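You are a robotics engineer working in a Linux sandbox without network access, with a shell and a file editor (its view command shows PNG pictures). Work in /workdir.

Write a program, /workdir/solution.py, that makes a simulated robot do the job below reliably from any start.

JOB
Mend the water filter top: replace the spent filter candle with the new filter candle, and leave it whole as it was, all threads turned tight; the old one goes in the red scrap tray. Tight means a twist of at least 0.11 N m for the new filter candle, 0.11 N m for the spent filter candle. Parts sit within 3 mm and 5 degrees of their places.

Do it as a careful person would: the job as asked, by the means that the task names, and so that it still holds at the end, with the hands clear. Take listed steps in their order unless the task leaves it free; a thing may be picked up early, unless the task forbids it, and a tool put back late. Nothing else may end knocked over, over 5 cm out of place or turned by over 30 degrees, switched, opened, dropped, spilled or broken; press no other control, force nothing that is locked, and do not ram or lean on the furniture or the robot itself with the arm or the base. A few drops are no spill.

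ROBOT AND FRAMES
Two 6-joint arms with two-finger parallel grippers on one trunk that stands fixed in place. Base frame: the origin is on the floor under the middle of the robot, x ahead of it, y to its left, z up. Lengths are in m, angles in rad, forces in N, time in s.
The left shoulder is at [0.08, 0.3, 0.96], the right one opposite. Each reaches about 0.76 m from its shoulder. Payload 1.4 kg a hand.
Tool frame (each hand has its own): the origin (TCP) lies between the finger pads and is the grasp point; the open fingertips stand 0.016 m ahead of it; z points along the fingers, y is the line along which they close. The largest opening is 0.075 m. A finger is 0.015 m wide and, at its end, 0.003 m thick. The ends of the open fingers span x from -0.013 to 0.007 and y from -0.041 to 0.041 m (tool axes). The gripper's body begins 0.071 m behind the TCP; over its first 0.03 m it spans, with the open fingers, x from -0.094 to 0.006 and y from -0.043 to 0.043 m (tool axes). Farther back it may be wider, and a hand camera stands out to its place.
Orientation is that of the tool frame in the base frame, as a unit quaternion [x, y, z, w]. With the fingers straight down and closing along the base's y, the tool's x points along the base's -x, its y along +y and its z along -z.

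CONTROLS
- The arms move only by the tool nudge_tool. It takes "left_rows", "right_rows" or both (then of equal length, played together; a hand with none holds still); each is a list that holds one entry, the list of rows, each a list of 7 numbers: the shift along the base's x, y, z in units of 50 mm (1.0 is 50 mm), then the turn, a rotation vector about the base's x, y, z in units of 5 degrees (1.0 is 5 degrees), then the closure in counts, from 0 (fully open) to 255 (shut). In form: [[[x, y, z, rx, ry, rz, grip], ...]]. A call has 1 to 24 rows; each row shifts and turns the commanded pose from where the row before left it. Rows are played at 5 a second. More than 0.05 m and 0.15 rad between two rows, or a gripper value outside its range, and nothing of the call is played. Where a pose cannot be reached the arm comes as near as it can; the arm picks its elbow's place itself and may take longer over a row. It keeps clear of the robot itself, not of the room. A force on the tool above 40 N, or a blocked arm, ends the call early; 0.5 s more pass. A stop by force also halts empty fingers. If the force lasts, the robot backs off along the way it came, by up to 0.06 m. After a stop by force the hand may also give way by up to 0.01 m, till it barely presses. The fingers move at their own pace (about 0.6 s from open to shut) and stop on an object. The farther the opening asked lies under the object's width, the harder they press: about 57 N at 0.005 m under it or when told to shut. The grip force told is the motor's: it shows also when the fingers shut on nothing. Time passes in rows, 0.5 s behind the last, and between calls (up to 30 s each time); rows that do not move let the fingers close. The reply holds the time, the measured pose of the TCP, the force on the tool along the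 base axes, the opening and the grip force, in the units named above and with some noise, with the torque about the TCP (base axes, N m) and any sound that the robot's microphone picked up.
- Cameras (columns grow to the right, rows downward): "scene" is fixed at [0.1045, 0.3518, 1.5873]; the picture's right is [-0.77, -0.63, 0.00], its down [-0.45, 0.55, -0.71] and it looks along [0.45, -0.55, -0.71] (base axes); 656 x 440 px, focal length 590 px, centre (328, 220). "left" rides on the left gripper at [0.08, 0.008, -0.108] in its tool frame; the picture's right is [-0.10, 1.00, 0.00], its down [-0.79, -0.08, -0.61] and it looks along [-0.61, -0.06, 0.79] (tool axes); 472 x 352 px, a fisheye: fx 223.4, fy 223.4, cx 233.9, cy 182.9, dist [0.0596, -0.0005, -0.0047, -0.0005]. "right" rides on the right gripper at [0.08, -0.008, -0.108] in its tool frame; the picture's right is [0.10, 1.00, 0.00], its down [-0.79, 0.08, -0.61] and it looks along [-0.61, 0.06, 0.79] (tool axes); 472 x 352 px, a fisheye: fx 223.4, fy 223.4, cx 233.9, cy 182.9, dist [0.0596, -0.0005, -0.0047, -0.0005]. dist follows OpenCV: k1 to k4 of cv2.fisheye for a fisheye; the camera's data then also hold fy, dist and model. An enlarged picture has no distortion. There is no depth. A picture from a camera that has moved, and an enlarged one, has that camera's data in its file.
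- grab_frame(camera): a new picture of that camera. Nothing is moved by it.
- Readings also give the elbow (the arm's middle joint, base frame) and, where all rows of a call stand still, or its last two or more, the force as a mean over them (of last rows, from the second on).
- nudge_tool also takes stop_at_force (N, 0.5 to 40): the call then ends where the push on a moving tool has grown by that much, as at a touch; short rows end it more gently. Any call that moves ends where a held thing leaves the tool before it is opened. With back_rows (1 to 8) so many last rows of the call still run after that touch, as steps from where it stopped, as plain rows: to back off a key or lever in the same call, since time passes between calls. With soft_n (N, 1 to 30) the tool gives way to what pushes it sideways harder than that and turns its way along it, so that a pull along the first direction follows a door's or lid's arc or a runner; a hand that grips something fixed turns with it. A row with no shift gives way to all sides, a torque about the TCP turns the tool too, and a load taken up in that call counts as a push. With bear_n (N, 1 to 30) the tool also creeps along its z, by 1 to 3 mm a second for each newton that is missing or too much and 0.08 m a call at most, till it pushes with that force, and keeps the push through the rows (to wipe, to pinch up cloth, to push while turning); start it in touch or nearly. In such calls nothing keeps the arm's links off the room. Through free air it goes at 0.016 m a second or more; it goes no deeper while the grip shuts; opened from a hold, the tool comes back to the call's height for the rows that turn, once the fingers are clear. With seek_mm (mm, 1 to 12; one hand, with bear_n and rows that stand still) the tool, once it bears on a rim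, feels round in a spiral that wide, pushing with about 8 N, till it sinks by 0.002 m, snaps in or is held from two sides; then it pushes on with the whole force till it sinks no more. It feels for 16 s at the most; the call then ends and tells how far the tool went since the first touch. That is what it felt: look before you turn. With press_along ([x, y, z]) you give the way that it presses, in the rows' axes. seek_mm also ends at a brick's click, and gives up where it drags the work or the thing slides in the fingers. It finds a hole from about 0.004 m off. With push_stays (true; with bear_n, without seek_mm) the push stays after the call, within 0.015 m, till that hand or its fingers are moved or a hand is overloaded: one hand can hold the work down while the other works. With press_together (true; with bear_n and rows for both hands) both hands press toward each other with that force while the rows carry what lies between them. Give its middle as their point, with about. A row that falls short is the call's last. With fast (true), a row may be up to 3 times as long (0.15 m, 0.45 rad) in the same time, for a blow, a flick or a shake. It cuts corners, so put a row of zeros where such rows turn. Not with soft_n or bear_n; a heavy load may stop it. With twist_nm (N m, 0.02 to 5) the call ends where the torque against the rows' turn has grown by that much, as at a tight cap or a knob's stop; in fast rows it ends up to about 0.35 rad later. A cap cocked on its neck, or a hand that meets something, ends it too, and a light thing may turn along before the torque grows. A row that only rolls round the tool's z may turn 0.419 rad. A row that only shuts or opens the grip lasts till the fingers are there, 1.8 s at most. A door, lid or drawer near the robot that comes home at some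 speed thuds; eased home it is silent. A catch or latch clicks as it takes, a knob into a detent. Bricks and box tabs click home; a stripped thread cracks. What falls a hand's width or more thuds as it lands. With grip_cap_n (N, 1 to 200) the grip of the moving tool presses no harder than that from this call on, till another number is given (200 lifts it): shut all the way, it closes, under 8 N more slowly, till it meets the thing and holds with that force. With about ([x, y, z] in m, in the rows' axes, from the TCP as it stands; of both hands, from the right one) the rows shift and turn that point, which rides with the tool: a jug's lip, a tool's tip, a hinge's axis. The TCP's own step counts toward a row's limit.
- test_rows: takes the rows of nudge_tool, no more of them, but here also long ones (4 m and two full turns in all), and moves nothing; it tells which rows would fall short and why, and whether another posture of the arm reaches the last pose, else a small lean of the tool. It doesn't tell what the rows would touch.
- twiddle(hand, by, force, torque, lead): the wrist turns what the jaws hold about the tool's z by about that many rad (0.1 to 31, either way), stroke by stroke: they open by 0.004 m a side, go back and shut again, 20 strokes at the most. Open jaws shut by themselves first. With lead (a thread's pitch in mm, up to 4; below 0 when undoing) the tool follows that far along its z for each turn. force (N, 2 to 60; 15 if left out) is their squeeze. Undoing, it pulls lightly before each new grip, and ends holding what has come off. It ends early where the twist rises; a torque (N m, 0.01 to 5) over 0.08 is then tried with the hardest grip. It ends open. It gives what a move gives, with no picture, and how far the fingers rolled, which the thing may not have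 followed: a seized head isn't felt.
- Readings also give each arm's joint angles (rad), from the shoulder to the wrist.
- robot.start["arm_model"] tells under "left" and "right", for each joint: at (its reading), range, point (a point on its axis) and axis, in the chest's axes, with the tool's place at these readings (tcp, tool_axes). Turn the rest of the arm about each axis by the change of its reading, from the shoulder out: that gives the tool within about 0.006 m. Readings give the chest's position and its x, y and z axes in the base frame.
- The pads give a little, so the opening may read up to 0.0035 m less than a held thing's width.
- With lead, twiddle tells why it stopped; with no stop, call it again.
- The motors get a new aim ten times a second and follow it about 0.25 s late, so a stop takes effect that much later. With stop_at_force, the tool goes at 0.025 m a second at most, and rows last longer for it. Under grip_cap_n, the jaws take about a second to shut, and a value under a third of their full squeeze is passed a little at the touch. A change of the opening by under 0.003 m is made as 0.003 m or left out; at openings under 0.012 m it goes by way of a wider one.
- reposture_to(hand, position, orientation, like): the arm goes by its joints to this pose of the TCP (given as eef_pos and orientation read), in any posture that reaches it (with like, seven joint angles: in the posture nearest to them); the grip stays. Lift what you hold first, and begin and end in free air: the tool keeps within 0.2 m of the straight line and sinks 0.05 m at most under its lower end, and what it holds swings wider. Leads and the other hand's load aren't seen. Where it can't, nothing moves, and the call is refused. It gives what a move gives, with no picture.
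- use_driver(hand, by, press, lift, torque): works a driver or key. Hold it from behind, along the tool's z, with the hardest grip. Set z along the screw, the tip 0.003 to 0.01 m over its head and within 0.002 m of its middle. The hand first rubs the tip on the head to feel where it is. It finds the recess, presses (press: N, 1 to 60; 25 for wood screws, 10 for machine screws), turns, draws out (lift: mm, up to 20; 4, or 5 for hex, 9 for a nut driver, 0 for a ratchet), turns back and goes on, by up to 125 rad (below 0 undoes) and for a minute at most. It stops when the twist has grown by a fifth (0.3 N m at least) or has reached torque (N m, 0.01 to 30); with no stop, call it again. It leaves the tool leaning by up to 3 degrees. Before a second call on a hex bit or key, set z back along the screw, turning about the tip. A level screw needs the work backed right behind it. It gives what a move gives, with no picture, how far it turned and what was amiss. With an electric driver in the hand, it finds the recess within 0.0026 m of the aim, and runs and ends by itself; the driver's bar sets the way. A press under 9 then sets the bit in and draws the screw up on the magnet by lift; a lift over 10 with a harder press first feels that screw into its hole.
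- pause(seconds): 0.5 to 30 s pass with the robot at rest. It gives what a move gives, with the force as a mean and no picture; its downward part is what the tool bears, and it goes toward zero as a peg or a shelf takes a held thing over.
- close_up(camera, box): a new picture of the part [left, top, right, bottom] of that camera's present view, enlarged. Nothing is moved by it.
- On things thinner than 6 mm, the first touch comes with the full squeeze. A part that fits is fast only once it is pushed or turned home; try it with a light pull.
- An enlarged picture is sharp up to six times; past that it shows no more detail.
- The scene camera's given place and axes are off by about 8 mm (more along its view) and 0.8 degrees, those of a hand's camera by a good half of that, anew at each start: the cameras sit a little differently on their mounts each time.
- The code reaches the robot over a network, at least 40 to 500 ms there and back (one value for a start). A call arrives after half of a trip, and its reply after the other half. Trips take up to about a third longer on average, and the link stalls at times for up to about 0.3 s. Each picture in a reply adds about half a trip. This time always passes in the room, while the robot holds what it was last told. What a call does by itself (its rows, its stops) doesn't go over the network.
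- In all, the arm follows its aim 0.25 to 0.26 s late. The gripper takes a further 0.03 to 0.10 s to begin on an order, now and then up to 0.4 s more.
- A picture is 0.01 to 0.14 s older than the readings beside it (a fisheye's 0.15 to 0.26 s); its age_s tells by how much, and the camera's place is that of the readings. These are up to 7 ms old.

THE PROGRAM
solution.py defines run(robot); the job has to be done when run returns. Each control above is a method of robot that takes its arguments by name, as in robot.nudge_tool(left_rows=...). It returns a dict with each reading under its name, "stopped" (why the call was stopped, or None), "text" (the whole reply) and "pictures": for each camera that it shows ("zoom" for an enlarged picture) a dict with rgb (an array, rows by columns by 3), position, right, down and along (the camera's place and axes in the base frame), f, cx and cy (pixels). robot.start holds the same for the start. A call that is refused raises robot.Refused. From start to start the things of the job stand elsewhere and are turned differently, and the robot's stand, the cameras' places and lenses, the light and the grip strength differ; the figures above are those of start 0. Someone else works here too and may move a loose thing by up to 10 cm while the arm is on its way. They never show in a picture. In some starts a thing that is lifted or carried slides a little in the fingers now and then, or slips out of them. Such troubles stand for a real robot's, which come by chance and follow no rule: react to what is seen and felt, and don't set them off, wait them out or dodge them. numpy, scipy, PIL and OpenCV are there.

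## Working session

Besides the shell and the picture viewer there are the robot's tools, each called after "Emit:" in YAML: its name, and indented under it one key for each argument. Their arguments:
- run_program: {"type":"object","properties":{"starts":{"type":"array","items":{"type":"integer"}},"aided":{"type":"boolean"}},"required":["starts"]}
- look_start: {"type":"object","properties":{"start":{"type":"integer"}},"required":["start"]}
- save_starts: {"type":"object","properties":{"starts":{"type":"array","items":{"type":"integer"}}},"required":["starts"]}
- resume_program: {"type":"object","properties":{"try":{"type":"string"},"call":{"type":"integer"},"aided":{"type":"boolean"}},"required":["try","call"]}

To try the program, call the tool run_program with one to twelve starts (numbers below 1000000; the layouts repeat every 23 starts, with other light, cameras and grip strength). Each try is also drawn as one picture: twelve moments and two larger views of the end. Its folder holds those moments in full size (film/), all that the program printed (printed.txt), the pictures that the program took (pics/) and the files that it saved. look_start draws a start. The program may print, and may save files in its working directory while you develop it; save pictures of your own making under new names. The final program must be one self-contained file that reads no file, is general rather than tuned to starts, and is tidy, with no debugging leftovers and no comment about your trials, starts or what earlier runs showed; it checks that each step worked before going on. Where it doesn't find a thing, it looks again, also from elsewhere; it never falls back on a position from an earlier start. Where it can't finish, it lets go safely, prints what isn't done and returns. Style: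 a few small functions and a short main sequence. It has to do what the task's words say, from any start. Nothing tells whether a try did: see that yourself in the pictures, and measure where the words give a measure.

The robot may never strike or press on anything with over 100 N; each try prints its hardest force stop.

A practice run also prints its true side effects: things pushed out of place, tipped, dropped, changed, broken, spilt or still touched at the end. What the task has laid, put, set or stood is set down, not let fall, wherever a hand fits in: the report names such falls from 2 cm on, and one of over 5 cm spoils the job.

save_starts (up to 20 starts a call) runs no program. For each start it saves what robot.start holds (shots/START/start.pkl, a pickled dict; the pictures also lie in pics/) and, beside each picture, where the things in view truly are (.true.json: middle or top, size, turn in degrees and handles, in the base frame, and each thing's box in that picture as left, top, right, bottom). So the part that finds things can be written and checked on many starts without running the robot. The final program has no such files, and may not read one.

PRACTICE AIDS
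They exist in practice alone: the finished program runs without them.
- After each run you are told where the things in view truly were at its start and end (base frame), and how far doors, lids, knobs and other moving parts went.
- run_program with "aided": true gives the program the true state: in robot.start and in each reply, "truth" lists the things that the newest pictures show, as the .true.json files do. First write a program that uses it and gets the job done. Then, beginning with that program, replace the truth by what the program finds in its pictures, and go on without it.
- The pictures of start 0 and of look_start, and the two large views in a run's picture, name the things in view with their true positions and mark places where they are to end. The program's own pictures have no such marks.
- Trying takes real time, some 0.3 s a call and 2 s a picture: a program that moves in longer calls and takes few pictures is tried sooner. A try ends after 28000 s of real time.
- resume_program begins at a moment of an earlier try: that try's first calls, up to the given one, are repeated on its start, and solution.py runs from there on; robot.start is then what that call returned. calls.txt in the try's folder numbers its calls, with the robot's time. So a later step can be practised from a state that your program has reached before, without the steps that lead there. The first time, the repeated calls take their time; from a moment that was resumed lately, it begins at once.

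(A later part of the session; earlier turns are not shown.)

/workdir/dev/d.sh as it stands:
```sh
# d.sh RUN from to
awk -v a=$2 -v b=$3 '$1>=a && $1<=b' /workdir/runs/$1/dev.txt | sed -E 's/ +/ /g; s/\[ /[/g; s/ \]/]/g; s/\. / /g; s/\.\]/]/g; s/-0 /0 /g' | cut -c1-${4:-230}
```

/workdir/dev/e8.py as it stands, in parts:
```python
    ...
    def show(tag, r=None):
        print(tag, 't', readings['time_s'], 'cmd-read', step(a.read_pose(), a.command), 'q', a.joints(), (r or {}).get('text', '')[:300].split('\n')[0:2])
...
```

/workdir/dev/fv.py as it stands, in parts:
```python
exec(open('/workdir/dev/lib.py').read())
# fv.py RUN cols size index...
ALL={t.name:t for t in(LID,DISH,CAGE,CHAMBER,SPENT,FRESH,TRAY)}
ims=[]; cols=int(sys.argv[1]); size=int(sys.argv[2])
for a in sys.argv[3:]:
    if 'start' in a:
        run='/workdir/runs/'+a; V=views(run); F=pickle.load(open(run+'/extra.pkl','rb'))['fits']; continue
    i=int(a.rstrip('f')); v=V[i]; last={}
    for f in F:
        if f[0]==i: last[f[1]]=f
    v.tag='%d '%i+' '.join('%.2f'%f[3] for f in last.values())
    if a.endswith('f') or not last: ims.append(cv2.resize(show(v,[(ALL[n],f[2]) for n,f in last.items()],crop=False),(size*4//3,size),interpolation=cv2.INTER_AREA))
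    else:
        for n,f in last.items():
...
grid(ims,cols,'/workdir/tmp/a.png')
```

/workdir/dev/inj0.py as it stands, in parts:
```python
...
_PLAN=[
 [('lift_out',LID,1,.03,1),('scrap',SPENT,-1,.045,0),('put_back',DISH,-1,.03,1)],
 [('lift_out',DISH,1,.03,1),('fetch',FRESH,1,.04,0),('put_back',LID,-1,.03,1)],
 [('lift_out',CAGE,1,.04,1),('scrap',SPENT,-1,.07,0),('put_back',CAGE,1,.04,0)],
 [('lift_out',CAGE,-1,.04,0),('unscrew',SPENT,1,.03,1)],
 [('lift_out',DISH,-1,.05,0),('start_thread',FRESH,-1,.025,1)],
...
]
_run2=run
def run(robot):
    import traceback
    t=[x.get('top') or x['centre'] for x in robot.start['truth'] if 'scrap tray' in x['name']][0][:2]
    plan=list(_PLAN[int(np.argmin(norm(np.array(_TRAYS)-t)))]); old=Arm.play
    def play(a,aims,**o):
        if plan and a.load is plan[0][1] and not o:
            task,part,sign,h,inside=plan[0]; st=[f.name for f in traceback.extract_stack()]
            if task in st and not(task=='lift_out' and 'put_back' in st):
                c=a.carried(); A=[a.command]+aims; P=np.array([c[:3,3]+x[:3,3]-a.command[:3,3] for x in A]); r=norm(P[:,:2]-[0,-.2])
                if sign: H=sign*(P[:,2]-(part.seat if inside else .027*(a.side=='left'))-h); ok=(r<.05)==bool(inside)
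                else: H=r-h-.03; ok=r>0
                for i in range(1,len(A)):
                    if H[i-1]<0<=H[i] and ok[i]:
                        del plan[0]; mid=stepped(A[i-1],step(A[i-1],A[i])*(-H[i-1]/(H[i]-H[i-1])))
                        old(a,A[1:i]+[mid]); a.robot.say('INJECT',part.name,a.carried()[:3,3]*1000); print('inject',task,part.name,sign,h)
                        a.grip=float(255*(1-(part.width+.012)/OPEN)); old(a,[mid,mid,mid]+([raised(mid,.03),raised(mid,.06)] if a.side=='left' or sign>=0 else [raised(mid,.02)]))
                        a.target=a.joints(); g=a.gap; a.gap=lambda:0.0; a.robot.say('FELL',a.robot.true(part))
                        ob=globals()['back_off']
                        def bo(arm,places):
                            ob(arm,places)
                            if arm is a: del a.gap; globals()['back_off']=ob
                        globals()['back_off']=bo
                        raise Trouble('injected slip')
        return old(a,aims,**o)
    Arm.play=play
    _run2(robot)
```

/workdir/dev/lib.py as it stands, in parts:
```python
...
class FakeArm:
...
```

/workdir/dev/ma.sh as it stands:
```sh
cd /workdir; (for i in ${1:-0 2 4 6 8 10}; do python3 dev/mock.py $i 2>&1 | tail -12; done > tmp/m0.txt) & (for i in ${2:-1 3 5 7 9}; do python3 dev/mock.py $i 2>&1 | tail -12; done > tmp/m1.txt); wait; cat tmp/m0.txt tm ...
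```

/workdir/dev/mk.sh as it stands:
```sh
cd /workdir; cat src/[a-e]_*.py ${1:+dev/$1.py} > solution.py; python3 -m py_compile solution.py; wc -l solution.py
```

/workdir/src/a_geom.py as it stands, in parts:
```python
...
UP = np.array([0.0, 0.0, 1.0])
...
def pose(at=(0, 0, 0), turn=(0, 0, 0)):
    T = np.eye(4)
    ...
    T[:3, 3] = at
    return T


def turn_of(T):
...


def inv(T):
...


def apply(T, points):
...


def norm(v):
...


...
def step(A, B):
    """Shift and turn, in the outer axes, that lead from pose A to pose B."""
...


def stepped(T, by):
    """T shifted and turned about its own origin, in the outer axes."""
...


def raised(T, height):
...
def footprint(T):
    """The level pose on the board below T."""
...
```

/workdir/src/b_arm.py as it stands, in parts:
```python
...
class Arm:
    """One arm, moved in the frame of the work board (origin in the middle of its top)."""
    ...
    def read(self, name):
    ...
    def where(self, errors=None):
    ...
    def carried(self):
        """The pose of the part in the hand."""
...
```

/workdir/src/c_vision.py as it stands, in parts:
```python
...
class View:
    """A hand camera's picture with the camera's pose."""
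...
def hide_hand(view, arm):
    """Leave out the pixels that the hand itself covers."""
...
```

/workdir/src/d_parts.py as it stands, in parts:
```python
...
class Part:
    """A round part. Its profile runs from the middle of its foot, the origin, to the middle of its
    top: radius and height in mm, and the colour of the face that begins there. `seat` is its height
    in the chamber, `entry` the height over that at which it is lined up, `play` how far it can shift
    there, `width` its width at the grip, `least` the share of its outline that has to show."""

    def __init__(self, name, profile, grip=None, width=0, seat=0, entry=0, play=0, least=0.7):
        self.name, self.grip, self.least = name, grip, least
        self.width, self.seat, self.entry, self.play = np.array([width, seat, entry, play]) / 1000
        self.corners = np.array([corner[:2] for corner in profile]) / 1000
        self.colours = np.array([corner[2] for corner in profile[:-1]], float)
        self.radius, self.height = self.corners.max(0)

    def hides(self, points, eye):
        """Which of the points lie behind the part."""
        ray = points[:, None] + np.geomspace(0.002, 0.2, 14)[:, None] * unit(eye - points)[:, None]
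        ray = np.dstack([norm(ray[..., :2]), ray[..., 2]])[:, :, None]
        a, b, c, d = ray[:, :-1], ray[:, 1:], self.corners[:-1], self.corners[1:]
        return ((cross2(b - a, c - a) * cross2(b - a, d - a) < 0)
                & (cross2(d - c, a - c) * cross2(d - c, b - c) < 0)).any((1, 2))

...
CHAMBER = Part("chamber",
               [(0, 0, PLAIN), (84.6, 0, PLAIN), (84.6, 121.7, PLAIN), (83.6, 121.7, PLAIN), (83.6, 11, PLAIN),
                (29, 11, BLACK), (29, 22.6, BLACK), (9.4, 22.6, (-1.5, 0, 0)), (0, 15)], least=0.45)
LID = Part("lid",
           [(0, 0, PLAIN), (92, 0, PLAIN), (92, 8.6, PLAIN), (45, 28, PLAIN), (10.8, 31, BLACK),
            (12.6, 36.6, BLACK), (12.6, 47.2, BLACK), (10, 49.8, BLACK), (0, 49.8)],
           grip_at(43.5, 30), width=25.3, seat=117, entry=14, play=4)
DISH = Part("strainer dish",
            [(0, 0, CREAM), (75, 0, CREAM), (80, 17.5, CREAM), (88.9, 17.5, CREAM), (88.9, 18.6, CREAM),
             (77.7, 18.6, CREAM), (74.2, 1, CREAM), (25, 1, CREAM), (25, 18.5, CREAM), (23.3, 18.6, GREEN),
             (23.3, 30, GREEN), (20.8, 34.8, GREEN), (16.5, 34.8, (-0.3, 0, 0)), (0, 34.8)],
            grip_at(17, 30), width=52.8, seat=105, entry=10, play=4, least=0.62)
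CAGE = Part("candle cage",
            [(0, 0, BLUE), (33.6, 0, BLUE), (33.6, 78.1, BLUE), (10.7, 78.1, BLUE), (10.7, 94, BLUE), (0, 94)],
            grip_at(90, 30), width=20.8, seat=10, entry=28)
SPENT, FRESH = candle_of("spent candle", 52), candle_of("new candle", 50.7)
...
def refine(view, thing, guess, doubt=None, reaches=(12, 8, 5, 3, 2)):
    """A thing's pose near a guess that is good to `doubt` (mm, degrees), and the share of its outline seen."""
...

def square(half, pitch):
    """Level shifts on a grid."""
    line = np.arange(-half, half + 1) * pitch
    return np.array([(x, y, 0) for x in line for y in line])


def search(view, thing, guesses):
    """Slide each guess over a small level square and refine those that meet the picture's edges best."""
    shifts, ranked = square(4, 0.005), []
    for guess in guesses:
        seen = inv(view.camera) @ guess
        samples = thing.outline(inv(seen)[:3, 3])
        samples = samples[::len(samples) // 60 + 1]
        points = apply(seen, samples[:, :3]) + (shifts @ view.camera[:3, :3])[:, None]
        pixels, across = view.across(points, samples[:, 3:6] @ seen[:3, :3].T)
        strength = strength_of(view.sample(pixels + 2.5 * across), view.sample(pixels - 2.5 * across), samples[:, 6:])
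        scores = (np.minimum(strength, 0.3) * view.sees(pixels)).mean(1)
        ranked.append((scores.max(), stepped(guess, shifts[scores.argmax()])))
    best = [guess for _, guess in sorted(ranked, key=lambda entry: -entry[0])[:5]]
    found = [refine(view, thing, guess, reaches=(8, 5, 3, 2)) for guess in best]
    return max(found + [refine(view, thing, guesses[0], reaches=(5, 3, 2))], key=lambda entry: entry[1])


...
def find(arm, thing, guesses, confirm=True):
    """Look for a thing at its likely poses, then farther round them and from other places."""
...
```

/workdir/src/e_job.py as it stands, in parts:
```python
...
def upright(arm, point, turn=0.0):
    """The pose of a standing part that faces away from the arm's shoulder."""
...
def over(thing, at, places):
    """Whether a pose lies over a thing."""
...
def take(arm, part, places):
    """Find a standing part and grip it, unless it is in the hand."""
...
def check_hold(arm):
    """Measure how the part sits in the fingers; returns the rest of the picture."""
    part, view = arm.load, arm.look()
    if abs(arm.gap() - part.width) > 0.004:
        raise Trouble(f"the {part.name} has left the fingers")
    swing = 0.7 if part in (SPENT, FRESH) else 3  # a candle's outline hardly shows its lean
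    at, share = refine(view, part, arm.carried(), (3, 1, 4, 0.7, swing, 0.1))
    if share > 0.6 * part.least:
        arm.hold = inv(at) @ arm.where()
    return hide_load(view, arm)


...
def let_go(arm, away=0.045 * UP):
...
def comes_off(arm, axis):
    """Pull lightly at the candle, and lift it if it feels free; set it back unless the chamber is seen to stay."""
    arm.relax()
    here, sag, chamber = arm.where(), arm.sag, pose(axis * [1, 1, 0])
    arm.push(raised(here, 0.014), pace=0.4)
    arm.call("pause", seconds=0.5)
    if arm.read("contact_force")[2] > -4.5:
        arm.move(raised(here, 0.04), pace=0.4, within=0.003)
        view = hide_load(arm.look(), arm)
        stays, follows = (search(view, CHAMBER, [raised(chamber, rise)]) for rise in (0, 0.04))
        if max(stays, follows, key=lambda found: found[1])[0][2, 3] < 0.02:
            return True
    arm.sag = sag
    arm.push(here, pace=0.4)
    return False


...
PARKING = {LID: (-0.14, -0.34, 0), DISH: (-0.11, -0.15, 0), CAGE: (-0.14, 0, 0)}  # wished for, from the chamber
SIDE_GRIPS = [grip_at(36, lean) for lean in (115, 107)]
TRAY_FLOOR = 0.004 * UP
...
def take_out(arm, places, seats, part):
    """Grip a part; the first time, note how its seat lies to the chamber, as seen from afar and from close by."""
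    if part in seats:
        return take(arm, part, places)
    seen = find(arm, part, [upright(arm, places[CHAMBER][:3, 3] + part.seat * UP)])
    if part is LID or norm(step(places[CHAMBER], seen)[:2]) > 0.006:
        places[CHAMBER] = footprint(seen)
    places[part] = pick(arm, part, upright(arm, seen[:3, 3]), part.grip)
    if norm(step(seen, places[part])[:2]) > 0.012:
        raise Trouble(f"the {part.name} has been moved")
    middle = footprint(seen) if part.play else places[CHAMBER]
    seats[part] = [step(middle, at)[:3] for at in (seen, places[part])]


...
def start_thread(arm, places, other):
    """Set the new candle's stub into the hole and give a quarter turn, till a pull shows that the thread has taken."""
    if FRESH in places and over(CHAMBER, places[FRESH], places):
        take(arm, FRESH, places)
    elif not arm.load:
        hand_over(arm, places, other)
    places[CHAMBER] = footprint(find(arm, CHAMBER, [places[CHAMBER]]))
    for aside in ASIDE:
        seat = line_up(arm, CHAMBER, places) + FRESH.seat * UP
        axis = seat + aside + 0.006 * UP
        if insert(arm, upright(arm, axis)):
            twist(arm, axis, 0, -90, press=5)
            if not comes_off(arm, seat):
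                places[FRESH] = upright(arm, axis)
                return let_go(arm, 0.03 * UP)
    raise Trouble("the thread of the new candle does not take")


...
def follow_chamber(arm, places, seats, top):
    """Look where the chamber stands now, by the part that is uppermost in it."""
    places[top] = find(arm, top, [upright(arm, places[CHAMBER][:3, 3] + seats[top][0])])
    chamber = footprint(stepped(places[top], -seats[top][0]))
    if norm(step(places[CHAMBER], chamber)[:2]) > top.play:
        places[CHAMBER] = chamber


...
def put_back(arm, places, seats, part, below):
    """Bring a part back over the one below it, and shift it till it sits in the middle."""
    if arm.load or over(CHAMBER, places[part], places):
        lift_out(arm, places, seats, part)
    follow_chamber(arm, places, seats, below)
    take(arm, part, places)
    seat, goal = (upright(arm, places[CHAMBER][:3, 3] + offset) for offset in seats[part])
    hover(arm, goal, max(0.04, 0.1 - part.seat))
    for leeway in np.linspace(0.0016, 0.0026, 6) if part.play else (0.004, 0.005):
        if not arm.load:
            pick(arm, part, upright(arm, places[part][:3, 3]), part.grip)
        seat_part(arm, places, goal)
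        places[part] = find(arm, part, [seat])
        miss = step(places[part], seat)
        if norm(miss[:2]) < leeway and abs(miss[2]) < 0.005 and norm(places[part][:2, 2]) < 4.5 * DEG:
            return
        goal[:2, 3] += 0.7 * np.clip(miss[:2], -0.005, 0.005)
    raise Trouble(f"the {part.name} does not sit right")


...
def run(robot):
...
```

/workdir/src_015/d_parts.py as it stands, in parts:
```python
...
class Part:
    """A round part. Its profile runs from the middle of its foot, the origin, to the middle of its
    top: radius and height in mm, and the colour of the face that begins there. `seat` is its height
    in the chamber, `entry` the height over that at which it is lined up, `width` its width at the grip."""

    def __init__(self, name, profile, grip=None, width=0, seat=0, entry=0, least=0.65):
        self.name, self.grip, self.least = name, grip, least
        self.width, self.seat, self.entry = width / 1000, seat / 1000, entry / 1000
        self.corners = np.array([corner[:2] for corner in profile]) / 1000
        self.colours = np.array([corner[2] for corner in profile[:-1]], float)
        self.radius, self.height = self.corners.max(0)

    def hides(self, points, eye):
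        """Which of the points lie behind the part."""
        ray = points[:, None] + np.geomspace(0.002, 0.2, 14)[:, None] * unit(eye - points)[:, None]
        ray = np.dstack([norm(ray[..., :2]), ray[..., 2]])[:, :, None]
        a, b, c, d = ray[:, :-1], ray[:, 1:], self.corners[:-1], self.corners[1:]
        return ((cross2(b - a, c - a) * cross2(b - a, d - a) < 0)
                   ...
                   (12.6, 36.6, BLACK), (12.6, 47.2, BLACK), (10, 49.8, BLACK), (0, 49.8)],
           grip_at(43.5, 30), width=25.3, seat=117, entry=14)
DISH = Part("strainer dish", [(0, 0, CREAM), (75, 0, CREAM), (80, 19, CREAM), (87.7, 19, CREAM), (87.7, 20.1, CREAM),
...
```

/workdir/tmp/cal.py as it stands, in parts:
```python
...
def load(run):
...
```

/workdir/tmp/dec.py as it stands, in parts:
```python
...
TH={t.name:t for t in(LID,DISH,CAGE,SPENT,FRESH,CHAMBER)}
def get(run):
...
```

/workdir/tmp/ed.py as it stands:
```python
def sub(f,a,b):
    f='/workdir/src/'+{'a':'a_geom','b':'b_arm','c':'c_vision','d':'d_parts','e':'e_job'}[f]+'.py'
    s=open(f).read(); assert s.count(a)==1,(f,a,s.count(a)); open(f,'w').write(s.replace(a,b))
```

```bash
cd /workdir && cp -r src src_020 && python3 - <<'E'
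exec(open('/workdir/tmp/ed.py').read())
sub('d','''    in the chamber, `entry` the height over that at which it is lined up, `play` how far it can shift
    there, `width` its width at the grip, `least` the share of its outline that has to show."""

    def __init__(self, name, profile, grip=None, width=0, seat=0, entry=0, play=0, least=0.7):
        self.name, self.grip, self.least = name, grip, least
        self.width, self.seat, self.entry, self.play = np.array([width, seat, entry, play]) / 1000
''','''    in the chamber, `entry` the height over that at which it is lined up, `width` its width at the
    grip, `least` the share of its outline that has to show."""

    def __init__(self, name, profile, grip=None, width=0, seat=0, entry=0, least=0.7):
        self.name, self.grip, self.least = name, grip, least
        self.width, self.seat, self.entry = np.array([width, seat, entry]) / 1000
''')
sub('d','''    def hides(self, points, eye):''','''    def plumbed(self, at):
        """The standing part's pose set upright about its upper end, which a picture places best."""
        upper = 0.8 * self.height * UP
        return pose(apply(at, upper) - upper, turn_of(at) * UP)

    def hides(self, points, eye):''')
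sub('d','entry=14, play=4)','entry=14)')
sub('d','entry=10, play=4, least','entry=10, least')
sub('e','''    seen = find(arm, part, [upright(arm, places[CHAMBER][:3, 3] + part.seat * UP)])
''','''    seen = part.plumbed(find(arm, part, [upright(arm, places[CHAMBER][:3, 3] + part.seat * UP)]))
''')
sub('e','''footprint(seen) if part.play else places[CHAMBER]''','''footprint(seen) if part in COVERS else places[CHAMBER]''')
sub('e','''    """Look where the chamber stands now, by the part that is uppermost in it."""
    places[top] = find(arm, top, [upright(arm, places[CHAMBER][:3, 3] + seats[top][0])])
    chamber = footprint(stepped(places[top], -seats[top][0]))
    if norm(step(places[CHAMBER], chamber)[:2]) > top.play:
        places[CHAMBER] = chamber
''','''    """Look where the chamber stands now, by the part that is uppermost in it; a loose part counts for less."""
    expected = upright(arm, places[CHAMBER][:3, 3] + seats[top][0])
    places[top] = top.plumbed(find(arm, top, [expected]))
    shift = step(expected, places[top])[:3] * [1, 1, 0]
    weight = 1 if norm(shift) > 0.004 else {FRESH: 1, CAGE: 0.5, DISH: 0}[top]
    places[CHAMBER] = stepped(places[CHAMBER], weight * shift)
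''')
sub('e','''np.linspace(0.0016, 0.0026, 6) if part.play else (0.004, 0.005):''','''np.linspace(0.0012, 0.0024, 7) if part in COVERS else (0.004, 0.005):''')
sub('e','''        miss = step(places[part], seat)
''','''        miss = step(part.plumbed(places[part]), seat)
''')
sub('e','''SIDE_GRIPS = ''','''COVERS = DISH, LID  # these can shift on the chamber's rim, so they are centred by sight
SIDE_GRIPS = ''')
E
grep -n "play\b" src/d_parts.py src/e_job.py; bash dev/ma.sh "1" "2"; grep -h "hand_over" runs/020_start*/dev.txt | grep -v fetch | grep "SEE\|GRIP" | sed -E 's/ +/ /g; s/\[ /[/g; s/ \]/]/g; s/\. / /g; s/\.\]/]/g; s/start_thread.hand_over//' | cut -c1-170
```

```text
src/d_parts.py:119:RUN_UP = np.array([1.5, 0, 0, 0, 1.5, 1.5]) * DEG  # takes up the play of the unloaded joints the same way at each look
== 1 time 664 calls 302 pics 59 {'new c': [-3.0, -200.0, 21.0], 'lid': [-2.0, -200.0, 119.0], 'strai': [-2.0, -200.0, 107.0], 'candl': [-2.0, -200.0, 12.0], 'spent': [31.0, 71.0, 5.0]}
== 2 time 660 calls 298 pics 60 {'new c': [-3.0, -200.0, 21.0], 'lid': [-2.0, -200.0, 119.0], 'strai': [-2.0, -200.0, 107.0], 'candl': [-2.0, -200.0, 12.0], 'spent': [-61.0, 115.0, 5.0]}
    scrap.stand_in_tray.line_up unseen scrap tray 0.550
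225 364 .check_hold SEE new can 0.26 [-141.3 86.2 204] tilt az-90 el49 T[-134 78 189] y129 t42 
230 371 .pick SEE new can 0.39 [-145.4 67.7 201.4] tilt az-92 el48 T[-135 78 188] y129 t42 
233 374 .pick SEE new can 0.73 [-135.7 75.4 189.5] tilt az-89 el47 T[-135 78 187] y129 t42 
236 377 .pick SEE new can 0.66 [-137.2 77.1 189.1] tilt az-89 el47 T[-136 78 187] y129 t42 
239 381 .pick GRIP at [-140.5 59.7 206.4] miss [-1.1 1.3 2.3] e [0 -0.2 -0.1 0 -0.5 -0.1] F [-3.6 -2.5 0.1] Tz -0.01 g50.9 off [0.5 0 -0.9]
257 450 .check_hold SEE new can 0.72 [-78.5 -13.8 207.9] tilt az-87 el48 T[-78 -7 202] y141 t43 
262 458 .pick SEE new can 0.58 [-81.2 -1.6 207.6] tilt az-88 el47 T[-78 -7 202] y141 t43 
268 466 .pick SEE new can 0.63 [-80.2 -3.7 208] tilt az-89 el47 T[-79 -7 202] y141 t43 
270 469 .pick GRIP at [-84.2 -19.8 226.2] miss [1.2 -1.2 0.5] e [-0 -0.2 -0.2 0.1 0.5 -0.2] F [0.2 -0.4 0.9] Tz 0.01 g50.3 off [-1 0 -1.2]
253 466 .check_hold SEE new can 0.69 [-96.6 -11.7 214] tilt az-88 el49 T[-96 -7 206] y132 t42 
258 474 .pick SEE new can 0.58 [-98.9 -1.4 212.6] tilt az-88 el47 T[-96 -7 206] y132 t42 
261 478 .pick SEE new can 0.63 [-97.4 -0.4 212.6] tilt az-89 el48 T[-96 -7 206] y132 t42 
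263 482 .pick GRIP at [-100.9 -17.5 230.7] miss [-0.3 0.3 0.8] e [-0.1 -0 -0.1 0.2 -0.4 -0.2] F [-0.5 -0.6 1.5] Tz -0.02 g50.4 off [0.1 0 -0.4]
218 362 .check_hold SEE new can 0.69 [-128 135.8 200.6] tilt az-87 el45 T[-127 139 196] y133 t47 
223 370 .pick SEE new can 0.65 [-136 139.7 199.1] tilt az-88 el42 T[-127 139 196] y133 t47 
226 372 .pick SEE new can 0.63 [-135.7 139.9 199.2] tilt az-88 el43 T[-127 139 196] y133 t47 
230 378 .pick GRIP at [-136.2 121 219.4] miss [-2.6 1.3 -1.7] e [0 0.1 0.4 -0.4 -1 -0.1] F [1.3 0.1 -0.7] Tz 0.01 g51.0 off [2.5 0 2.3]
236 402 .check_hold SEE new can 0.74 [-140.4 131 208] tilt az-89 el49 T[-138 136 202] y137 t43 
241 410 .pick SEE new can 0.68 [-146.1 136.4 205.4] tilt az-89 el46 T[-139 136 202] y137 t43 
244 413 .pick SEE new can 0.74 [-146.7 136.4 205.5] tilt az-89 el46 T[-139 136 202] y137 t43 
246 416 .pick GRIP at [-151 119.7 221.8] miss [0.5 0.2 3] e [-0.2 -0.2 -0.2 -0 -0.6 -0] F [-0.4 -0.8 0.5] Tz -0.04 g50.4 off [-1 0 -2.1]
232 451 .check_hold SEE new can 0.67 [-83.5 79.9 213.5] tilt az-88 el46 T[-83 87 207] y139 t45 
237 460 .pick SEE new can 0.66 [-94.2 88.9 214.8] tilt az-88 el44 T[-83 87 209] y139 t45 
240 464 .pick SEE new can 0.68 [-94.6 88.6 215.5] tilt az-89 el44 T[-83 86 209] y139 t45 
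242 468 .pick GRIP at [-97.6 70 232.8] miss [-0.7 1.1 1.1] e [0 0.2 -0.5 0.4 -0.6 -0.3] F [0.6 -0.1 1.6] Tz 0.0 g50.3 off [0.3 0 0]
235 415 .check_hold SEE new can 0.73 [-140.1 134.9 208.3] tilt az-88 el48 T[-138 141 204] y119 t43 
240 423 .pick SEE new can 0.63 [-146.3 139.9 205.9] tilt az-88 el46 T[-139 141 203] y119 t43 
243 426 .pick SEE new can 0.68 [-146 139.9 205.9] tilt az-89 el46 T[-139 141 203] y119 t43 
245 430 .pick GRIP at [-148.1 122.2 223.8] miss [-1.3 0.8 1.2] e [-0 -0.2 0.1 -0 -0.7 0.1] F [-1 -0.9 -0.3] Tz -0.04 g52.2 off [0.9 0 -0.3]
229 372 .check_hold SEE new can 0.65 [16.4 32.8 212.5] tilt az-88 el50 T[16 41 208] y-26 t41 
234 379 .pick SEE new can 0.65 [12.2 48.8 211.8] tilt az-89 el48 T[15 42 208] y-26 t41 
238 383 .pick SEE new can 0.66 [11.8 50 212.6] tilt az-89 el48 T[15 42 208] y-26 t41 
243 390 .pick GRIP at [10.3 31.2 231.6] miss [-2 2.1 0.1] e [0.1 0.1 0.2 -0.1 -0.5 0.4] F [0.7 0.7 2.4] Tz -0.08 g52.3 off [1.5 0 1.4]
255 416 .check_hold SEE new can 0.70 [-68.3 138.4 206.4] tilt az-89 el49 T[-73 142 200] y132 t43 
260 423 .pick SEE new can 0.71 [-81.1 142.7 204.3] tilt az-89 el46 T[-72 142 201] y132 t43 
263 426 .pick SEE new can 0.68 [-81.1 142.5 204.9] tilt az-90 el46 T[-72 142 202] y132 t43 
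268 433 .pick GRIP at [-84.1 125 223.6] miss [-0.9 0.8 0.4] e [-0 -0.1 0.2 -0.2 -0.6 0] F [1.3 1 -0.1] Tz -0.04 g50.3 off [0.6 0 0.2]
247 425 .check_hold SEE new can 0.62 [-121.5 79.5 206.3] tilt az-90 el48 T[-125 90 201] y140 t43 
252 433 .pick SEE new can 0.67 [-130.4 88.1 204.5] tilt az-91 el46 T[-125 89 202] y140 t43 
256 438 .pick SEE new can 0.71 [-129.4 86.4 204.6] tilt az-90 el46 T[-125 89 202] y140 t43 
258 441 .pick GRIP at [-133.5 69.4 223] miss [-0 -0 0.5] e [-0 -0 -0.2 0.3 0.1 0] F [-0.5 -0.5 2.1] Tz -0.03 g50.2 off [-0.1 0 -0.4]
219 371 .check_hold SEE new can 0.66 [-74.4 38.9 216] tilt az-89 el49 T[-72 43 208] y130 t42 
224 379 .pick SEE new can 0.61 [-74.1 48.6 213.9] tilt az-90 el48 T[-71 43 210] y130 t42 
227 382 .pick SEE new can 0.61 [-73.5 48.7 214.7] tilt az-91 el48 T[-71 43 210] y130 t42 
229 385 .pick GRIP at [-77.5 31.2 233] miss [0.4 0.4 0.5] e [0 0.2 -0.3 0.2 -0.1 -0.1] F [0.4 -0.3 1.1] Tz -0.01 g50.8 off [-0.6 0 -0.1]
228 450 .check_hold SEE new can 0.68 [-26.9 86.4 206.2] tilt az-88 el50 T[-28 90 201] y179 t41 
233 459 .pick SEE new can 0.69 [-37.8 91.5 206.5] tilt az-88 el48 T[-28 89 201] y179 t41 
236 463 .pick SEE new can 0.65 [-37.6 91.3 206.4] tilt az-88 el48 T[-29 89 201] y179 t41 
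239 469 .pick GRIP at [-40 73.8 226.1] miss [-1.5 1 -0.4] e [-0.1 0.2 0.1 -0 -0.6 0.2] F [0.7 0.5 -0.2] Tz 0.01 g50.2 off [1.3 0 1]
```

```bash
cd /workdir && bash dev/d.sh 020_start138 205 250 200; python3 dev/fv.py 3 420 020_start138 225 230 233
```

```text
205 326 calibrate left True [-0.6 -0.1 -0.3 -1.9 -0.8 -3.2] [-559.9 107.3 -746.3]
209 332 start_thread.hand_over.fetch.find SEE new can 0.36 [-36.8 263.9 47.3] tilt az174 el-2 T[-42 255 27] y13 t95 
209 332 start_thread.hand_over.fetch.find SEE new can 0.88 [-42.2 255.4 27.1] tilt az89 el-4 T[-42 255 27] y13 t95 
213 341 start_thread.hand_over.fetch.find.find SEE new can 0.90 [-43.5 255.2 26.7] tilt az89 el-4 T[-42 255 27] y13 t95 
217 350 start_thread.hand_over.fetch.pick SEE new can 0.71 [-45.1 253.7 27.1] tilt az89 el-4 T[-42 255 27] y13 t95 
219 353 start_thread.hand_over.fetch.pick GRIP at [-46.5 250.8 30.9] miss [1.4 0.6 3.4] e [0 -0.2 -0.4 0.5 0.2 0.3] F [0.5 0.9 0.6] Tz -0.01 g51.7 off [3.4 0 -0.4]
223 363 start_thread.hand_over MOVE short [0.4 0.3 4.6] [-0.4 -0.6 -0] room 0.80 at [-141.2 89.6 205.5] miss [0.4 0.3 4.6] e [-0.1 -0.6 0 -0.1 0 -0] F [0 -0.3 -1.3] Tz 0.05 g50.5
225 364 start_thread.hand_over.check_hold SEE new can 0.26 [-141.3 86.2 204] tilt az-90 el49 T[-134 78 189] y129 t42 
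230 371 start_thread.hand_over.pick SEE new can 0.39 [-145.4 67.7 201.4] tilt az-92 el48 T[-135 78 188] y129 t42 
231 373 start_thread.hand_over.pick.travel MOVE short [0.3 -2.1 3] [-0.1 -0.3 -0.2] room 0.90 at [-148.8 30.4 244] miss [0.3 -2.1 3] e [-0.2 -0.4 -0.3 0.5 0.2 -0.1] F [1.7 0.9 0.7] Tz -0.05 g65.2
233 374 start_thread.hand_over.pick SEE new can 0.73 [-135.7 75.4 189.5] tilt az-89 el47 T[-135 78 187] y129 t42 
236 377 start_thread.hand_over.pick SEE new can 0.66 [-137.2 77.1 189.1] tilt az-89 el47 T[-136 78 187] y129 t42 
239 381 start_thread.hand_over.pick GRIP at [-140.5 59.7 206.4] miss [-1.1 1.3 2.3] e [0 -0.2 -0.1 0 -0.5 -0.1] F [-3.6 -2.5 0.1] Tz -0.01 g50.9 off [0.5 0 -0.9]
248 397 start_thread.find SEE chamber 0.74 [0.9 -197.2 60] tilt [-0.3 0.7] T[-1 -199 61] y-90 t0 
```

View /workdir/tmp/a.png

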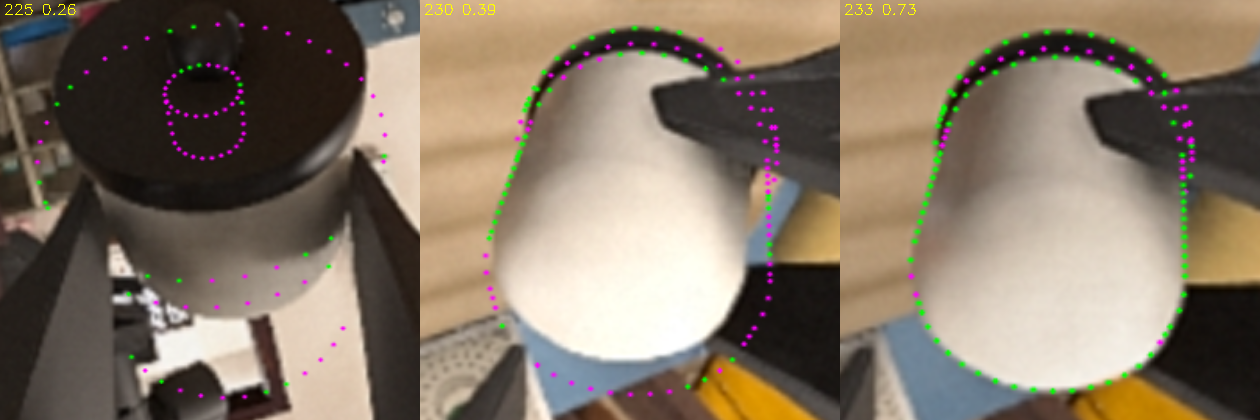

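```bash
cd /workdir && cat > tmp/ch.py <<'E'
exec(open('/workdir/tmp/dec.py').read().split("if __name__")[0])
from multiprocessing import Pool
def holds(run):
    c='/workdir/tmp/ch_'+run.split('/')[-1]+'.pkl'
    if os.path.exists(c): return pickle.load(open(c,'rb'))
    L=pickle.load(open(run+'/log.pkl','rb')); ex=pickle.load(open(run+'/extra.pkl','rb')); V={v[0]:v for v in ex['views']}; out=[]
    B=np.array([t for e in L[:30] for t in e[2].get('truth') or [] if t['name']=='filter work board'][0]['centre'])-[0,0,.001]
    for i,name,T,s,g,u,tr in ex['fits']:
        if V[i][1].endswith('check_hold') and name!='chamber' and name in TH: out.append((run[14:],i,name,T,s,g,np.array(tr['centre'])-B,tr['tilt'],list(L[i][2]['pictures'].values())[0],V[i]))
    pickle.dump(out,open(c,'wb')); return out
RUNS=sorted(glob.glob('/workdir/runs/01[789]_start*')+glob.glob('/workdir/runs/02*_start*'))
H=[h for r in RUNS for h in holds(r)]
if __name__=='__main__':
  import collections; G=collections.defaultdict(list)
  for h in H: G[h[2],h[9][2],h[9][1].split('.')[0]].append(h)
  for k,X in G.items():
    p=TH[k[0]]; d=np.array([(h[6]-apply(h[5],p.height/2*UP))*1000 for h in X]); med=np.median(d,0); print(k,len(X),med,np.std(d,0))
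    for h,e in zip(X,d):
        if norm(e-med)>7.5 or h[4]<.55: print('    ',h[0],h[1],'%.2f'%h[4],'true-exp',e-med,'found',(apply(h[3],p.height/2*UP)-apply(h[5],p.height/2*UP))*1000,'tilt',h[7],'gap',h[9][5])
E
python3 tmp/ch.py
```

```text
('lid', 'right', 'lift_out') 48 [-5.5  7.3 -5.8] [3.3 2.2 1.3]
     017_start73 43 0.90 true-exp [ 9.2  2.6 -0.4] found [ 0.5  0.4 -0.2] tilt 1 gap 0.0251
('strainer dish', 'right', 'lift_out') 48 [-3.9  5.1 -8.5] [2.  2.7 1.7]
     017_start71 69 0.66 true-exp [ 3.7 -7.1 -1.1] found [-0.9 -0.2  0.8] tilt 1 gap 0.0517
('candle cage', 'right', 'lift_out') 48 [-2.   2.8  0.1] [1.4 3.6 2.8]
     017_start71 97 0.73 true-exp [-0.8 -7.4 -3.3] found [-2.8 -1.5 -0.9] tilt 0 gap 0.0203
     017_start76 91 0.82 true-exp [ 3.4 -9.3 -5.6] found [-1.6 -1.2 -0.9] tilt 1 gap 0.0204
     018_start94 95 0.75 true-exp [ 1.5 -7.4 -3.6] found [-2.9 -1.2 -0.3] tilt 1 gap 0.0203
     018_start99 83 0.80 true-exp [ 3.4 -7.4 -4.3] found [-1.7 -1.  -0.7] tilt 0 gap 0.0205
     019_start116 99 0.73 true-exp [ 3.  -6.5 -4.4] found [-1.6 -1.  -0.5] tilt 1 gap 0.0203
     019_start117 110 0.77 true-exp [ 1.  -7.3 -4.5] found [-2.9 -1.5 -0.3] tilt 1 gap 0.0203
     019_start122 90 0.80 true-exp [-0.8 -8.6 -5.4] found [-3.5 -1.2 -2.3] tilt 1 gap 0.0205
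     019_start125 92 0.78 true-exp [ 0.5 -5.5 -5.2] found [-2.4 -0.9 -1.2] tilt 1 gap 0.0206
     020_start139 90 0.77 true-exp [-1.6 -5.4 -5.2] found [-3.6 -1.7 -1.2] tilt 0 gap 0.0203
     020_start140 87 0.58 true-exp [  1.   -6.5 -11.8] found [-2.  -1.  -2.6] tilt 2 gap 0.0203
     020_start145 95 0.80 true-exp [ 2.2 -8.9 -5.4] found [-2.5 -1.5 -1.4] tilt 0 gap 0.0203
('spent candle', 'right', 'scrap') 47 [ 5.   1.  -2.4] [3.2 3.4 2.1]
     018_start94 184 0.75 true-exp [ 2.4 -6.  -5.2] found [0.4 1.  0.6] tilt 3 gap 0.0517
     019_start117 193 0.66 true-exp [ 3.6 -4.  -7.7] found [ 1.7  1.6 -2.5] tilt 5 gap 0.0515
     019_start118 256 0.73 true-exp [-6.9 -4.8  1.2] found [-9.4 -4.8  1.3] tilt 4 gap 0.0519
     019_start126 225 0.50 true-exp [-3.5 -1.7 -4.3] found [-6.2 -3.2  7.1] tilt 13 gap 0.0519
     020_start138 175 0.71 true-exp [-6.3  4.4  0.5] found [0.5 0.8 1.2] tilt 0 gap 0.0522
     020_start143 181 0.69 true-exp [ 8.4  0.  -1.4] found [1.4 1.7 0.3] tilt 2 gap 0.0524
('new candle', 'left', 'start_thread') 48 [ 0.9  5.  -5.8] [5.7 3.  6. ]
     019_start119 243 0.70 true-exp [ 20.9   7.  -23.8] found [-0.4  0.5 -0.8] tilt 42 gap 0.0511
     019_start119 253 0.70 true-exp [ 21.9   6.  -22.1] found [0.1 0.2 0.1] tilt 42 gap 0.0511
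     019_start119 269 0.73 true-exp [ 20.5   5.5 -23.4] found [ 0.1 -0.3 -0.1] tilt 41 gap 0.0511
     020_start138 225 0.26 true-exp [  5.4 -11.8 -10.7] found [-0.9  1.4 -1.5] tilt 42 gap 0.0505
('new candle', 'right', 'start_thread') 49 [ 0.2  0.1 -1.8] [1.  2.7 1.7]
     017_start71 283 0.50 true-exp [-2.2 -2.7 -1.1] found [-2.4  0.   0.3] tilt 2 gap 0.0499
     019_start115 285 0.47 true-exp [-2.   2.  -0.4] found [-1.6  0.9  0.6] tilt 2 gap 0.0502
     019_start118 320 0.55 true-exp [ 0.7 -0.1  0.8] found [-1.9  0.8  1.7] tilt 3 gap 0.0505
     019_start122 258 0.54 true-exp [-1.  -4.  -1.2] found [-0.4  1.6  0.3] tilt 3 gap 0.0505
     020_start140 276 0.49 true-exp [-2.2 -1.4 -0.9] found [-1.4  0.5  0.8] tilt 2 gap 0.0504
     020_start147 270 0.63 true-exp [-1.8  2.  -8.7] found [-1.8  0.2 -7.4] tilt 1 gap 0.0489
('candle cage', 'right', 'put_back') 49 [ 2.3 -0.6 -1.8] [1.6 2.  1.8]
('strainer dish', 'right', 'put_back') 47 [-1.4  0.5 -9.1] [1.2 2.8 1.5]
     017_start74 392 0.54 true-exp [0.7 1.2 1. ] found [ 0.8 -0.1 -0.3] tilt 1 gap 0.0529
('lid', 'right', 'put_back') 49 [-0.7 -0.5 -2.5] [1.7 2.8 2. ]
     017_start72 434 0.55 true-exp [-0.1  1.8  0.6] found [2.7 0.6 1.4] tilt 1 gap 0.0253
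     017_start78 571 0.86 true-exp [-10.7   9.3  -2.7] found [-0.1  1.  -0.9] tilt 1 gap 0.0255
     018_start101 462 0.76 true-exp [ 0.5  1.4 -7.9] found [ 0.3  0.1 -9.2] tilt 1 gap 0.0248
     018_start96 404 0.51 true-exp [1.3 3.5 0. ] found [2.3 0.4 1.1] tilt 1 gap 0.0253
     020_start144 446 0.51 true-exp [0.6 3.7 1.8] found [2.6 0.8 0.6] tilt 1 gap 0.0253
```

```bash
cd /workdir && cat > tmp/ch2.py <<'E'
exec(open('/workdir/tmp/ch.py').read().split("if __name__")[0])
def one(h):
    p=TH[h[2]]; v=hide_hand(View(h[8],h[9][3]),FakeArm(h[9][4],h[9][5])); tool=h[9][3]@inv(h[9][4]); g=h[5]
    swing = 0.7 if p in (SPENT, FRESH) else 3
    way=g[:3,0] if h[9][2]=='left' else -g[:3,2]
    R=[refine(v,p,stepped(g,s*w),(3,1,4,.7,swing,.1)) for w,s in((way,0),(way,.007),(way,.014),(tool[:3,2],.007),(tool[:3,2],.014))]
    return [(r[1],(apply(r[0],p.height/2*UP)-apply(g,p.height/2*UP))*1000) for r in R]
R=Pool(2).map(one,H); pickle.dump(R,open('/workdir/tmp/ch2.pkl','wb'))
for h,r in zip(H,R):
    b=max(range(5),key=lambda k:r[k][0])
    if norm(r[b][1]-r[0][1])>2 or norm(r[0][1])>6: print(h[0],h[1],h[2],*['%.2f%s'%(s,d.round().astype(int)) for s,d in r])
E
time python3 tmp/ch2.py | sed -E 's/ +/ /g; s/\[ /[/g'
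```

```text
Traceback (most recent call last):
  File "/workdir/tmp/ch2.py", line 1, in <module>
    exec(open('/workdir/tmp/ch.py').read().split("if __name__")[0])
    ~~~~^^^^^^^^^^^^^^^^^^^^^^^^^^^^^^^^^^^^^^^^^^^^^^^^^^^^^^^^^^^
  File "<string>", line 1
    exec(open('/workdir/tmp/dec.py').read().split("
                                                  ^
SyntaxError: unterminated string literal (detected at line 1)

real	0m0.033s
user	0m0.033s
sys	0m0.002s
```

```bash
cd /workdir && sed -i '1s/.*/exec(open("\/workdir\/tmp\/ch.py").read().rsplit("if __name__",1)[0])/' tmp/ch2.py && time python3 tmp/ch2.py | sed -E 's/ +/ /g; s/\[ /[/g'
```

```text
017_start77 421 strainer dish 0.67[7 0 1] 0.37[-2 1 0] 0.25[0 0 -15] 0.68[7 0 1] 0.27[12 1 -20]
018_start101 462 lid 0.76[0 0 -9] 0.73[0 0 -9] 0.72[0 0 -9] 0.73[0 0 -9] 0.72[0 0 -9]
018_start94 403 candle cage 0.76[4 1 -5] 0.70[4 1 -5] 0.55[4 1 -13] 0.71[4 1 -5] 0.69[4 1 -5]
018_start97 433 lid 0.59[2 1 1] 0.36[-1 1 -8] 0.38[-1 1 -8] 0.61[3 1 1] 0.73[0 0 1]
019_start116 531 lid 0.71[2 0 -1] 0.71[2 1 -1] 0.77[0 0 0] 0.71[2 1 -1] 0.73[0 0 0]
019_start118 256 spent candle 0.73[-9 -5 1] 0.73[-9 -5 1] 0.74[-9 -5 1] 0.73[-9 -5 1] 0.72[-9 -5 1]
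019_start126 225 spent candle 0.50[-6 -3 7] 0.57[-6 -3 7] 0.50[0 0 1] 0.53[-6 -3 7] 0.53[-2 -1 -7]
020_start138 225 new candle 0.26[-1 1 -2] 0.29[-2 -2 -11] 0.65[4 -12 -13] 0.20[3 -10 -2] 0.66[4 -12 -13]
020_start140 87 candle cage 0.58[-2 -1 -3] 0.79[-1 -1 -8] 0.78[-1 -1 -8] 0.77[-1 -1 -8] 0.75[-1 -1 -8]
020_start140 403 candle cage 0.69[3 1 -5] 0.71[3 1 -5] 0.56[4 1 -15] 0.72[3 1 -5] 0.72[3 1 -5]
020_start144 446 lid 0.51[3 1 1] 0.65[-1 1 0] 0.35[-1 2 -8] 0.52[3 1 0] 0.35[0 1 -9]
020_start147 270 new candle 0.63[-2 0 -7] 0.63[-2 0 -8] 0.63[-2 0 -8] 0.63[-2 0 -8] 0.63[-2 0 -8]
real	1m19.037s
user	2m33.568s
sys	0m0.690s
```

```bash
cd /workdir && python3 - <<'E'
exec(open('/workdir/tmp/ed.py').read())
sub('e','''    """Measure how the part sits in the fingers; returns the rest of the picture."""''','''    """Measure how the part sits in the fingers, along which it may have slid; returns the rest of the picture."""''')
sub('e','''    at, share = refine(view, part, arm.carried(), (3, 1, 4, 0.7, swing, 0.1))
''','''    guesses = [stepped(arm.carried(), slide * arm.where()[:3, 2]) for slide in (0, 0.007, 0.014)]
    at, share = clearest(refine(view, part, guess, (3, 1, 4, 0.7, swing, 0.1)) for guess in guesses)
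''')
sub('d','''    return max(found + [refine(view, thing, guesses[0], reaches=(5, 3, 2))], key=lambda entry: entry[1])
''','''    return clearest(found + [refine(view, thing, guesses[0], reaches=(5, 3, 2))])
''')
sub('d','''def square(half, pitch):''','''def clearest(fits):
    return max(fits, key=lambda found: found[1])


def square(half, pitch):''')
sub('e','''        stays, follows = (search(view, CHAMBER, [raised(chamber, rise)]) for rise in (0, 0.04))
        if max(stays, follows, key=lambda found: found[1])[0][2, 3] < 0.02:
''','''        seen, _ = clearest(search(view, CHAMBER, [raised(chamber, rise)]) for rise in (0, 0.04))
        if seen[2, 3] < 0.02:
''')
E
bash dev/ma.sh "0" "5"; bash dev/mk.sh rec2; grep -h "comes_off SEE\|OFF" runs/020_start*/dev.txt | sed -E 's/ +/ /g; s/\[ /[/g; s/ \]/]/g; s/\. / /g; s/\.\]/]/g' | awk '/OFF/{print $3,$4,$5; next}{printf "%s %s %s %s | ",$6,$7,$8,$9}'
```

```text
== 0 time 648 calls 296 pics 59 {'new c': [-3.0, -199.0, 21.0], 'lid': [-2.0, -200.0, 119.0], 'strai': [-2.0, -200.0, 107.0], 'candl': [-2.0, -200.0, 12.0], 'spent': [-10.0, -25.0, 5.0]}
{'calibrate': 47, 'survey': 15, 'lift_out': 74, 'unscrew': 136, 'scrap': 22, 'start_thread': 101, 'tighten': 150, 'put_back': 97, 'withdraw': 5}
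== 5 time 623 calls 282 pics 56 {'new c': [-3.0, -199.0, 21.0], 'lid': [-2.0, -199.0, 119.0], 'strai': [-2.0, -199.0, 107.0], 'candl': [-2.0, -199.0, 12.0], 'spent': [-78.0, 118.0, 5.0]}
1219 solution.py
0.69 [-0.4 -202 64.3] | 0.49 [0.3 -201.4 98.1] | unscrew OFF True
start_thread OFF False
0.54 [-1.6 -198.9 63.5] | 0.30 [-2.3 -198.8 103.3] | unscrew OFF True
0.23 [-0.6 -202.3 62.8] | 0.49 [-0.8 -201.3 102.1] | start_thread OFF False
0.65 [-3.3 -198.2 63.9] | 0.39 [-3.1 -197.2 98.8] | unscrew OFF True
0.25 [-1.1 -200.1 59] | 0.56 [-1.3 -198.9 102.1] | start_thread OFF False
0.58 [-3.4 -200 62.8] | 0.35 [-2.4 -199.9 99.2] | unscrew OFF True
0.24 [-2.1 -203.1 62.6] | 0.55 [-3.3 -202.4 105.2] | start_thread OFF False
0.65 [-4.8 -199.3 61.8] | 0.36 [-4 -200.4 101.9] | unscrew OFF True
0.68 [-3.4 -202 60.9] | 0.42 [-3.3 -202 101] | start_thread OFF True
start_thread OFF False
0.62 [-2.5 -198.7 63.8] | 0.40 [-2.3 -198.6 100.8] | unscrew OFF True
0.24 [-2.3 -197.6 61.6] | 0.63 [-1.9 -196.6 99.6] | start_thread OFF False
0.63 [-2.5 -202.4 62.3] | 0.37 [-1.6 -203.1 101] | unscrew OFF True
0.25 [-20.1 -222.3 62.1] | 0.52 [1.9 -201.5 101.5] | start_thread OFF False
0.64 [-5.7 -196.9 64.4] | 0.44 [-5.2 -196.1 98.2] | unscrew OFF True
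0.31 [-5.5 -198.4 62.6] | 0.61 [-5.2 -197.5 99.3] | start_thread OFF False
0.65 [-4.5 -195.7 63.3] | 0.45 [1.2 -201.4 100.3] | unscrew OFF True
0.28 [-2.1 -199.5 63.9] | 0.64 [-2.2 -198.5 100.6] | start_thread OFF False
0.71 [-1.9 -199.8 63.8] | 0.45 [-1.4 -199.7 99.8] | unscrew OFF True
0.27 [-0.1 -200.5 60.5] | 0.62 [-0.5 -199.9 97.4] | start_thread OFF False
0.62 [-3.9 -199 63.7] | 0.33 [-3.2 -198.4 100.5] | unscrew OFF True
0.21 [-12.1 -211.1 62.3] | 0.54 [-3.6 -200 102.2] | start_thread OFF False
0.52 [-0.8 -199.7 63] | 0.44 [-0.6 -200.4 97.8] | unscrew OFF True
0.21 [-0.7 -202.5 63.9] | 0.50 [-0.1 -202.2 101.7] | start_thread OFF False
```

```bash
cd /workdir && python3 - <<'E'
exec(open('/workdir/tmp/ed.py').read())
sub('e','''    if FRESH in places and over(CHAMBER, places[FRESH], places):
        take(arm, FRESH, places)
    elif not arm.load:
''','''    if not arm.load and FRESH in places and over(CHAMBER, places[FRESH], places):
        take(arm, FRESH, places)
        if not comes_off(arm, places[FRESH][:3, 3]):
            return let_go(arm, 0.03 * UP)
    elif not arm.load:
''')
s=open('/workdir/dev/inj0.py').read()
a=s.index('_PLAN=['); b=s.index('_run2=run')
s=s[:a]+'''_PLAN=[
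 [('comes_off',FRESH,1,.035,1)],
 [('comes_off',SPENT,1,.03,1)],
 [('comes_off',SPENT,1,.015,1),('comes_off',FRESH,1,.02,1)],
 [],
 [('comes_off',FRESH,1,.04,1)],
 [],
 [('comes_off',SPENT,1,.04,1)],
 [],
 [],
 [('start_thread',FRESH,-1,.025,1)],
 [],
 [],
]
_MISS={3:(.1,.03,0),8:(-.02,.12,0),10:(.08,-.09,0)}
'''+s[b:]
s=s.replace('''    plan=list(_PLAN[int(np.argmin(norm(np.array(_TRAYS)-t)))]); old=Arm.play
''','''    k=int(np.argmin(norm(np.array(_TRAYS)-t))); plan=list(_PLAN[k]); old=Arm.play
    if k in _MISS:
        lu=globals()['line_up']
        def once(arm,thing,places):
            globals()['line_up']=lu; print('inject miss'); return lu(arm,thing,places)+_MISS[k]
        globals()['line_up']=once
''')
s=s.replace('''[raised(mid,.03),raised(mid,.06)] if a.side=='left' or sign>=0 else [raised(mid,.02)]''','''[raised(mid,.01)]''')
open('/workdir/dev/inj1.py','w').write(s)
E
cat dev/rec2.py dev/inj1.py > dev/inj.py; bash dev/mk.sh inj; bash dev/ma.sh "0" "5"
```

```text
1271 solution.py
== 0 time 648 calls 296 pics 59 {'new c': [-3.0, -199.0, 21.0], 'lid': [-2.0, -200.0, 119.0], 'strai': [-2.0, -200.0, 107.0], 'candl': [-2.0, -200.0, 12.0], 'spent': [-10.0, -25.0, 5.0]}
{'calibrate': 47, 'survey': 15, 'lift_out': 74, 'unscrew': 136, 'scrap': 22, 'start_thread': 101, 'tighten': 150, 'put_back': 97, 'withdraw': 5}
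== 5 time 623 calls 282 pics 56 {'new c': [-3.0, -199.0, 21.0], 'lid': [-2.0, -199.0, 119.0], 'strai': [-2.0, -199.0, 107.0], 'candl': [-2.0, -199.0, 12.0], 'spent': [-78.0, 118.0, 5.0]}
```

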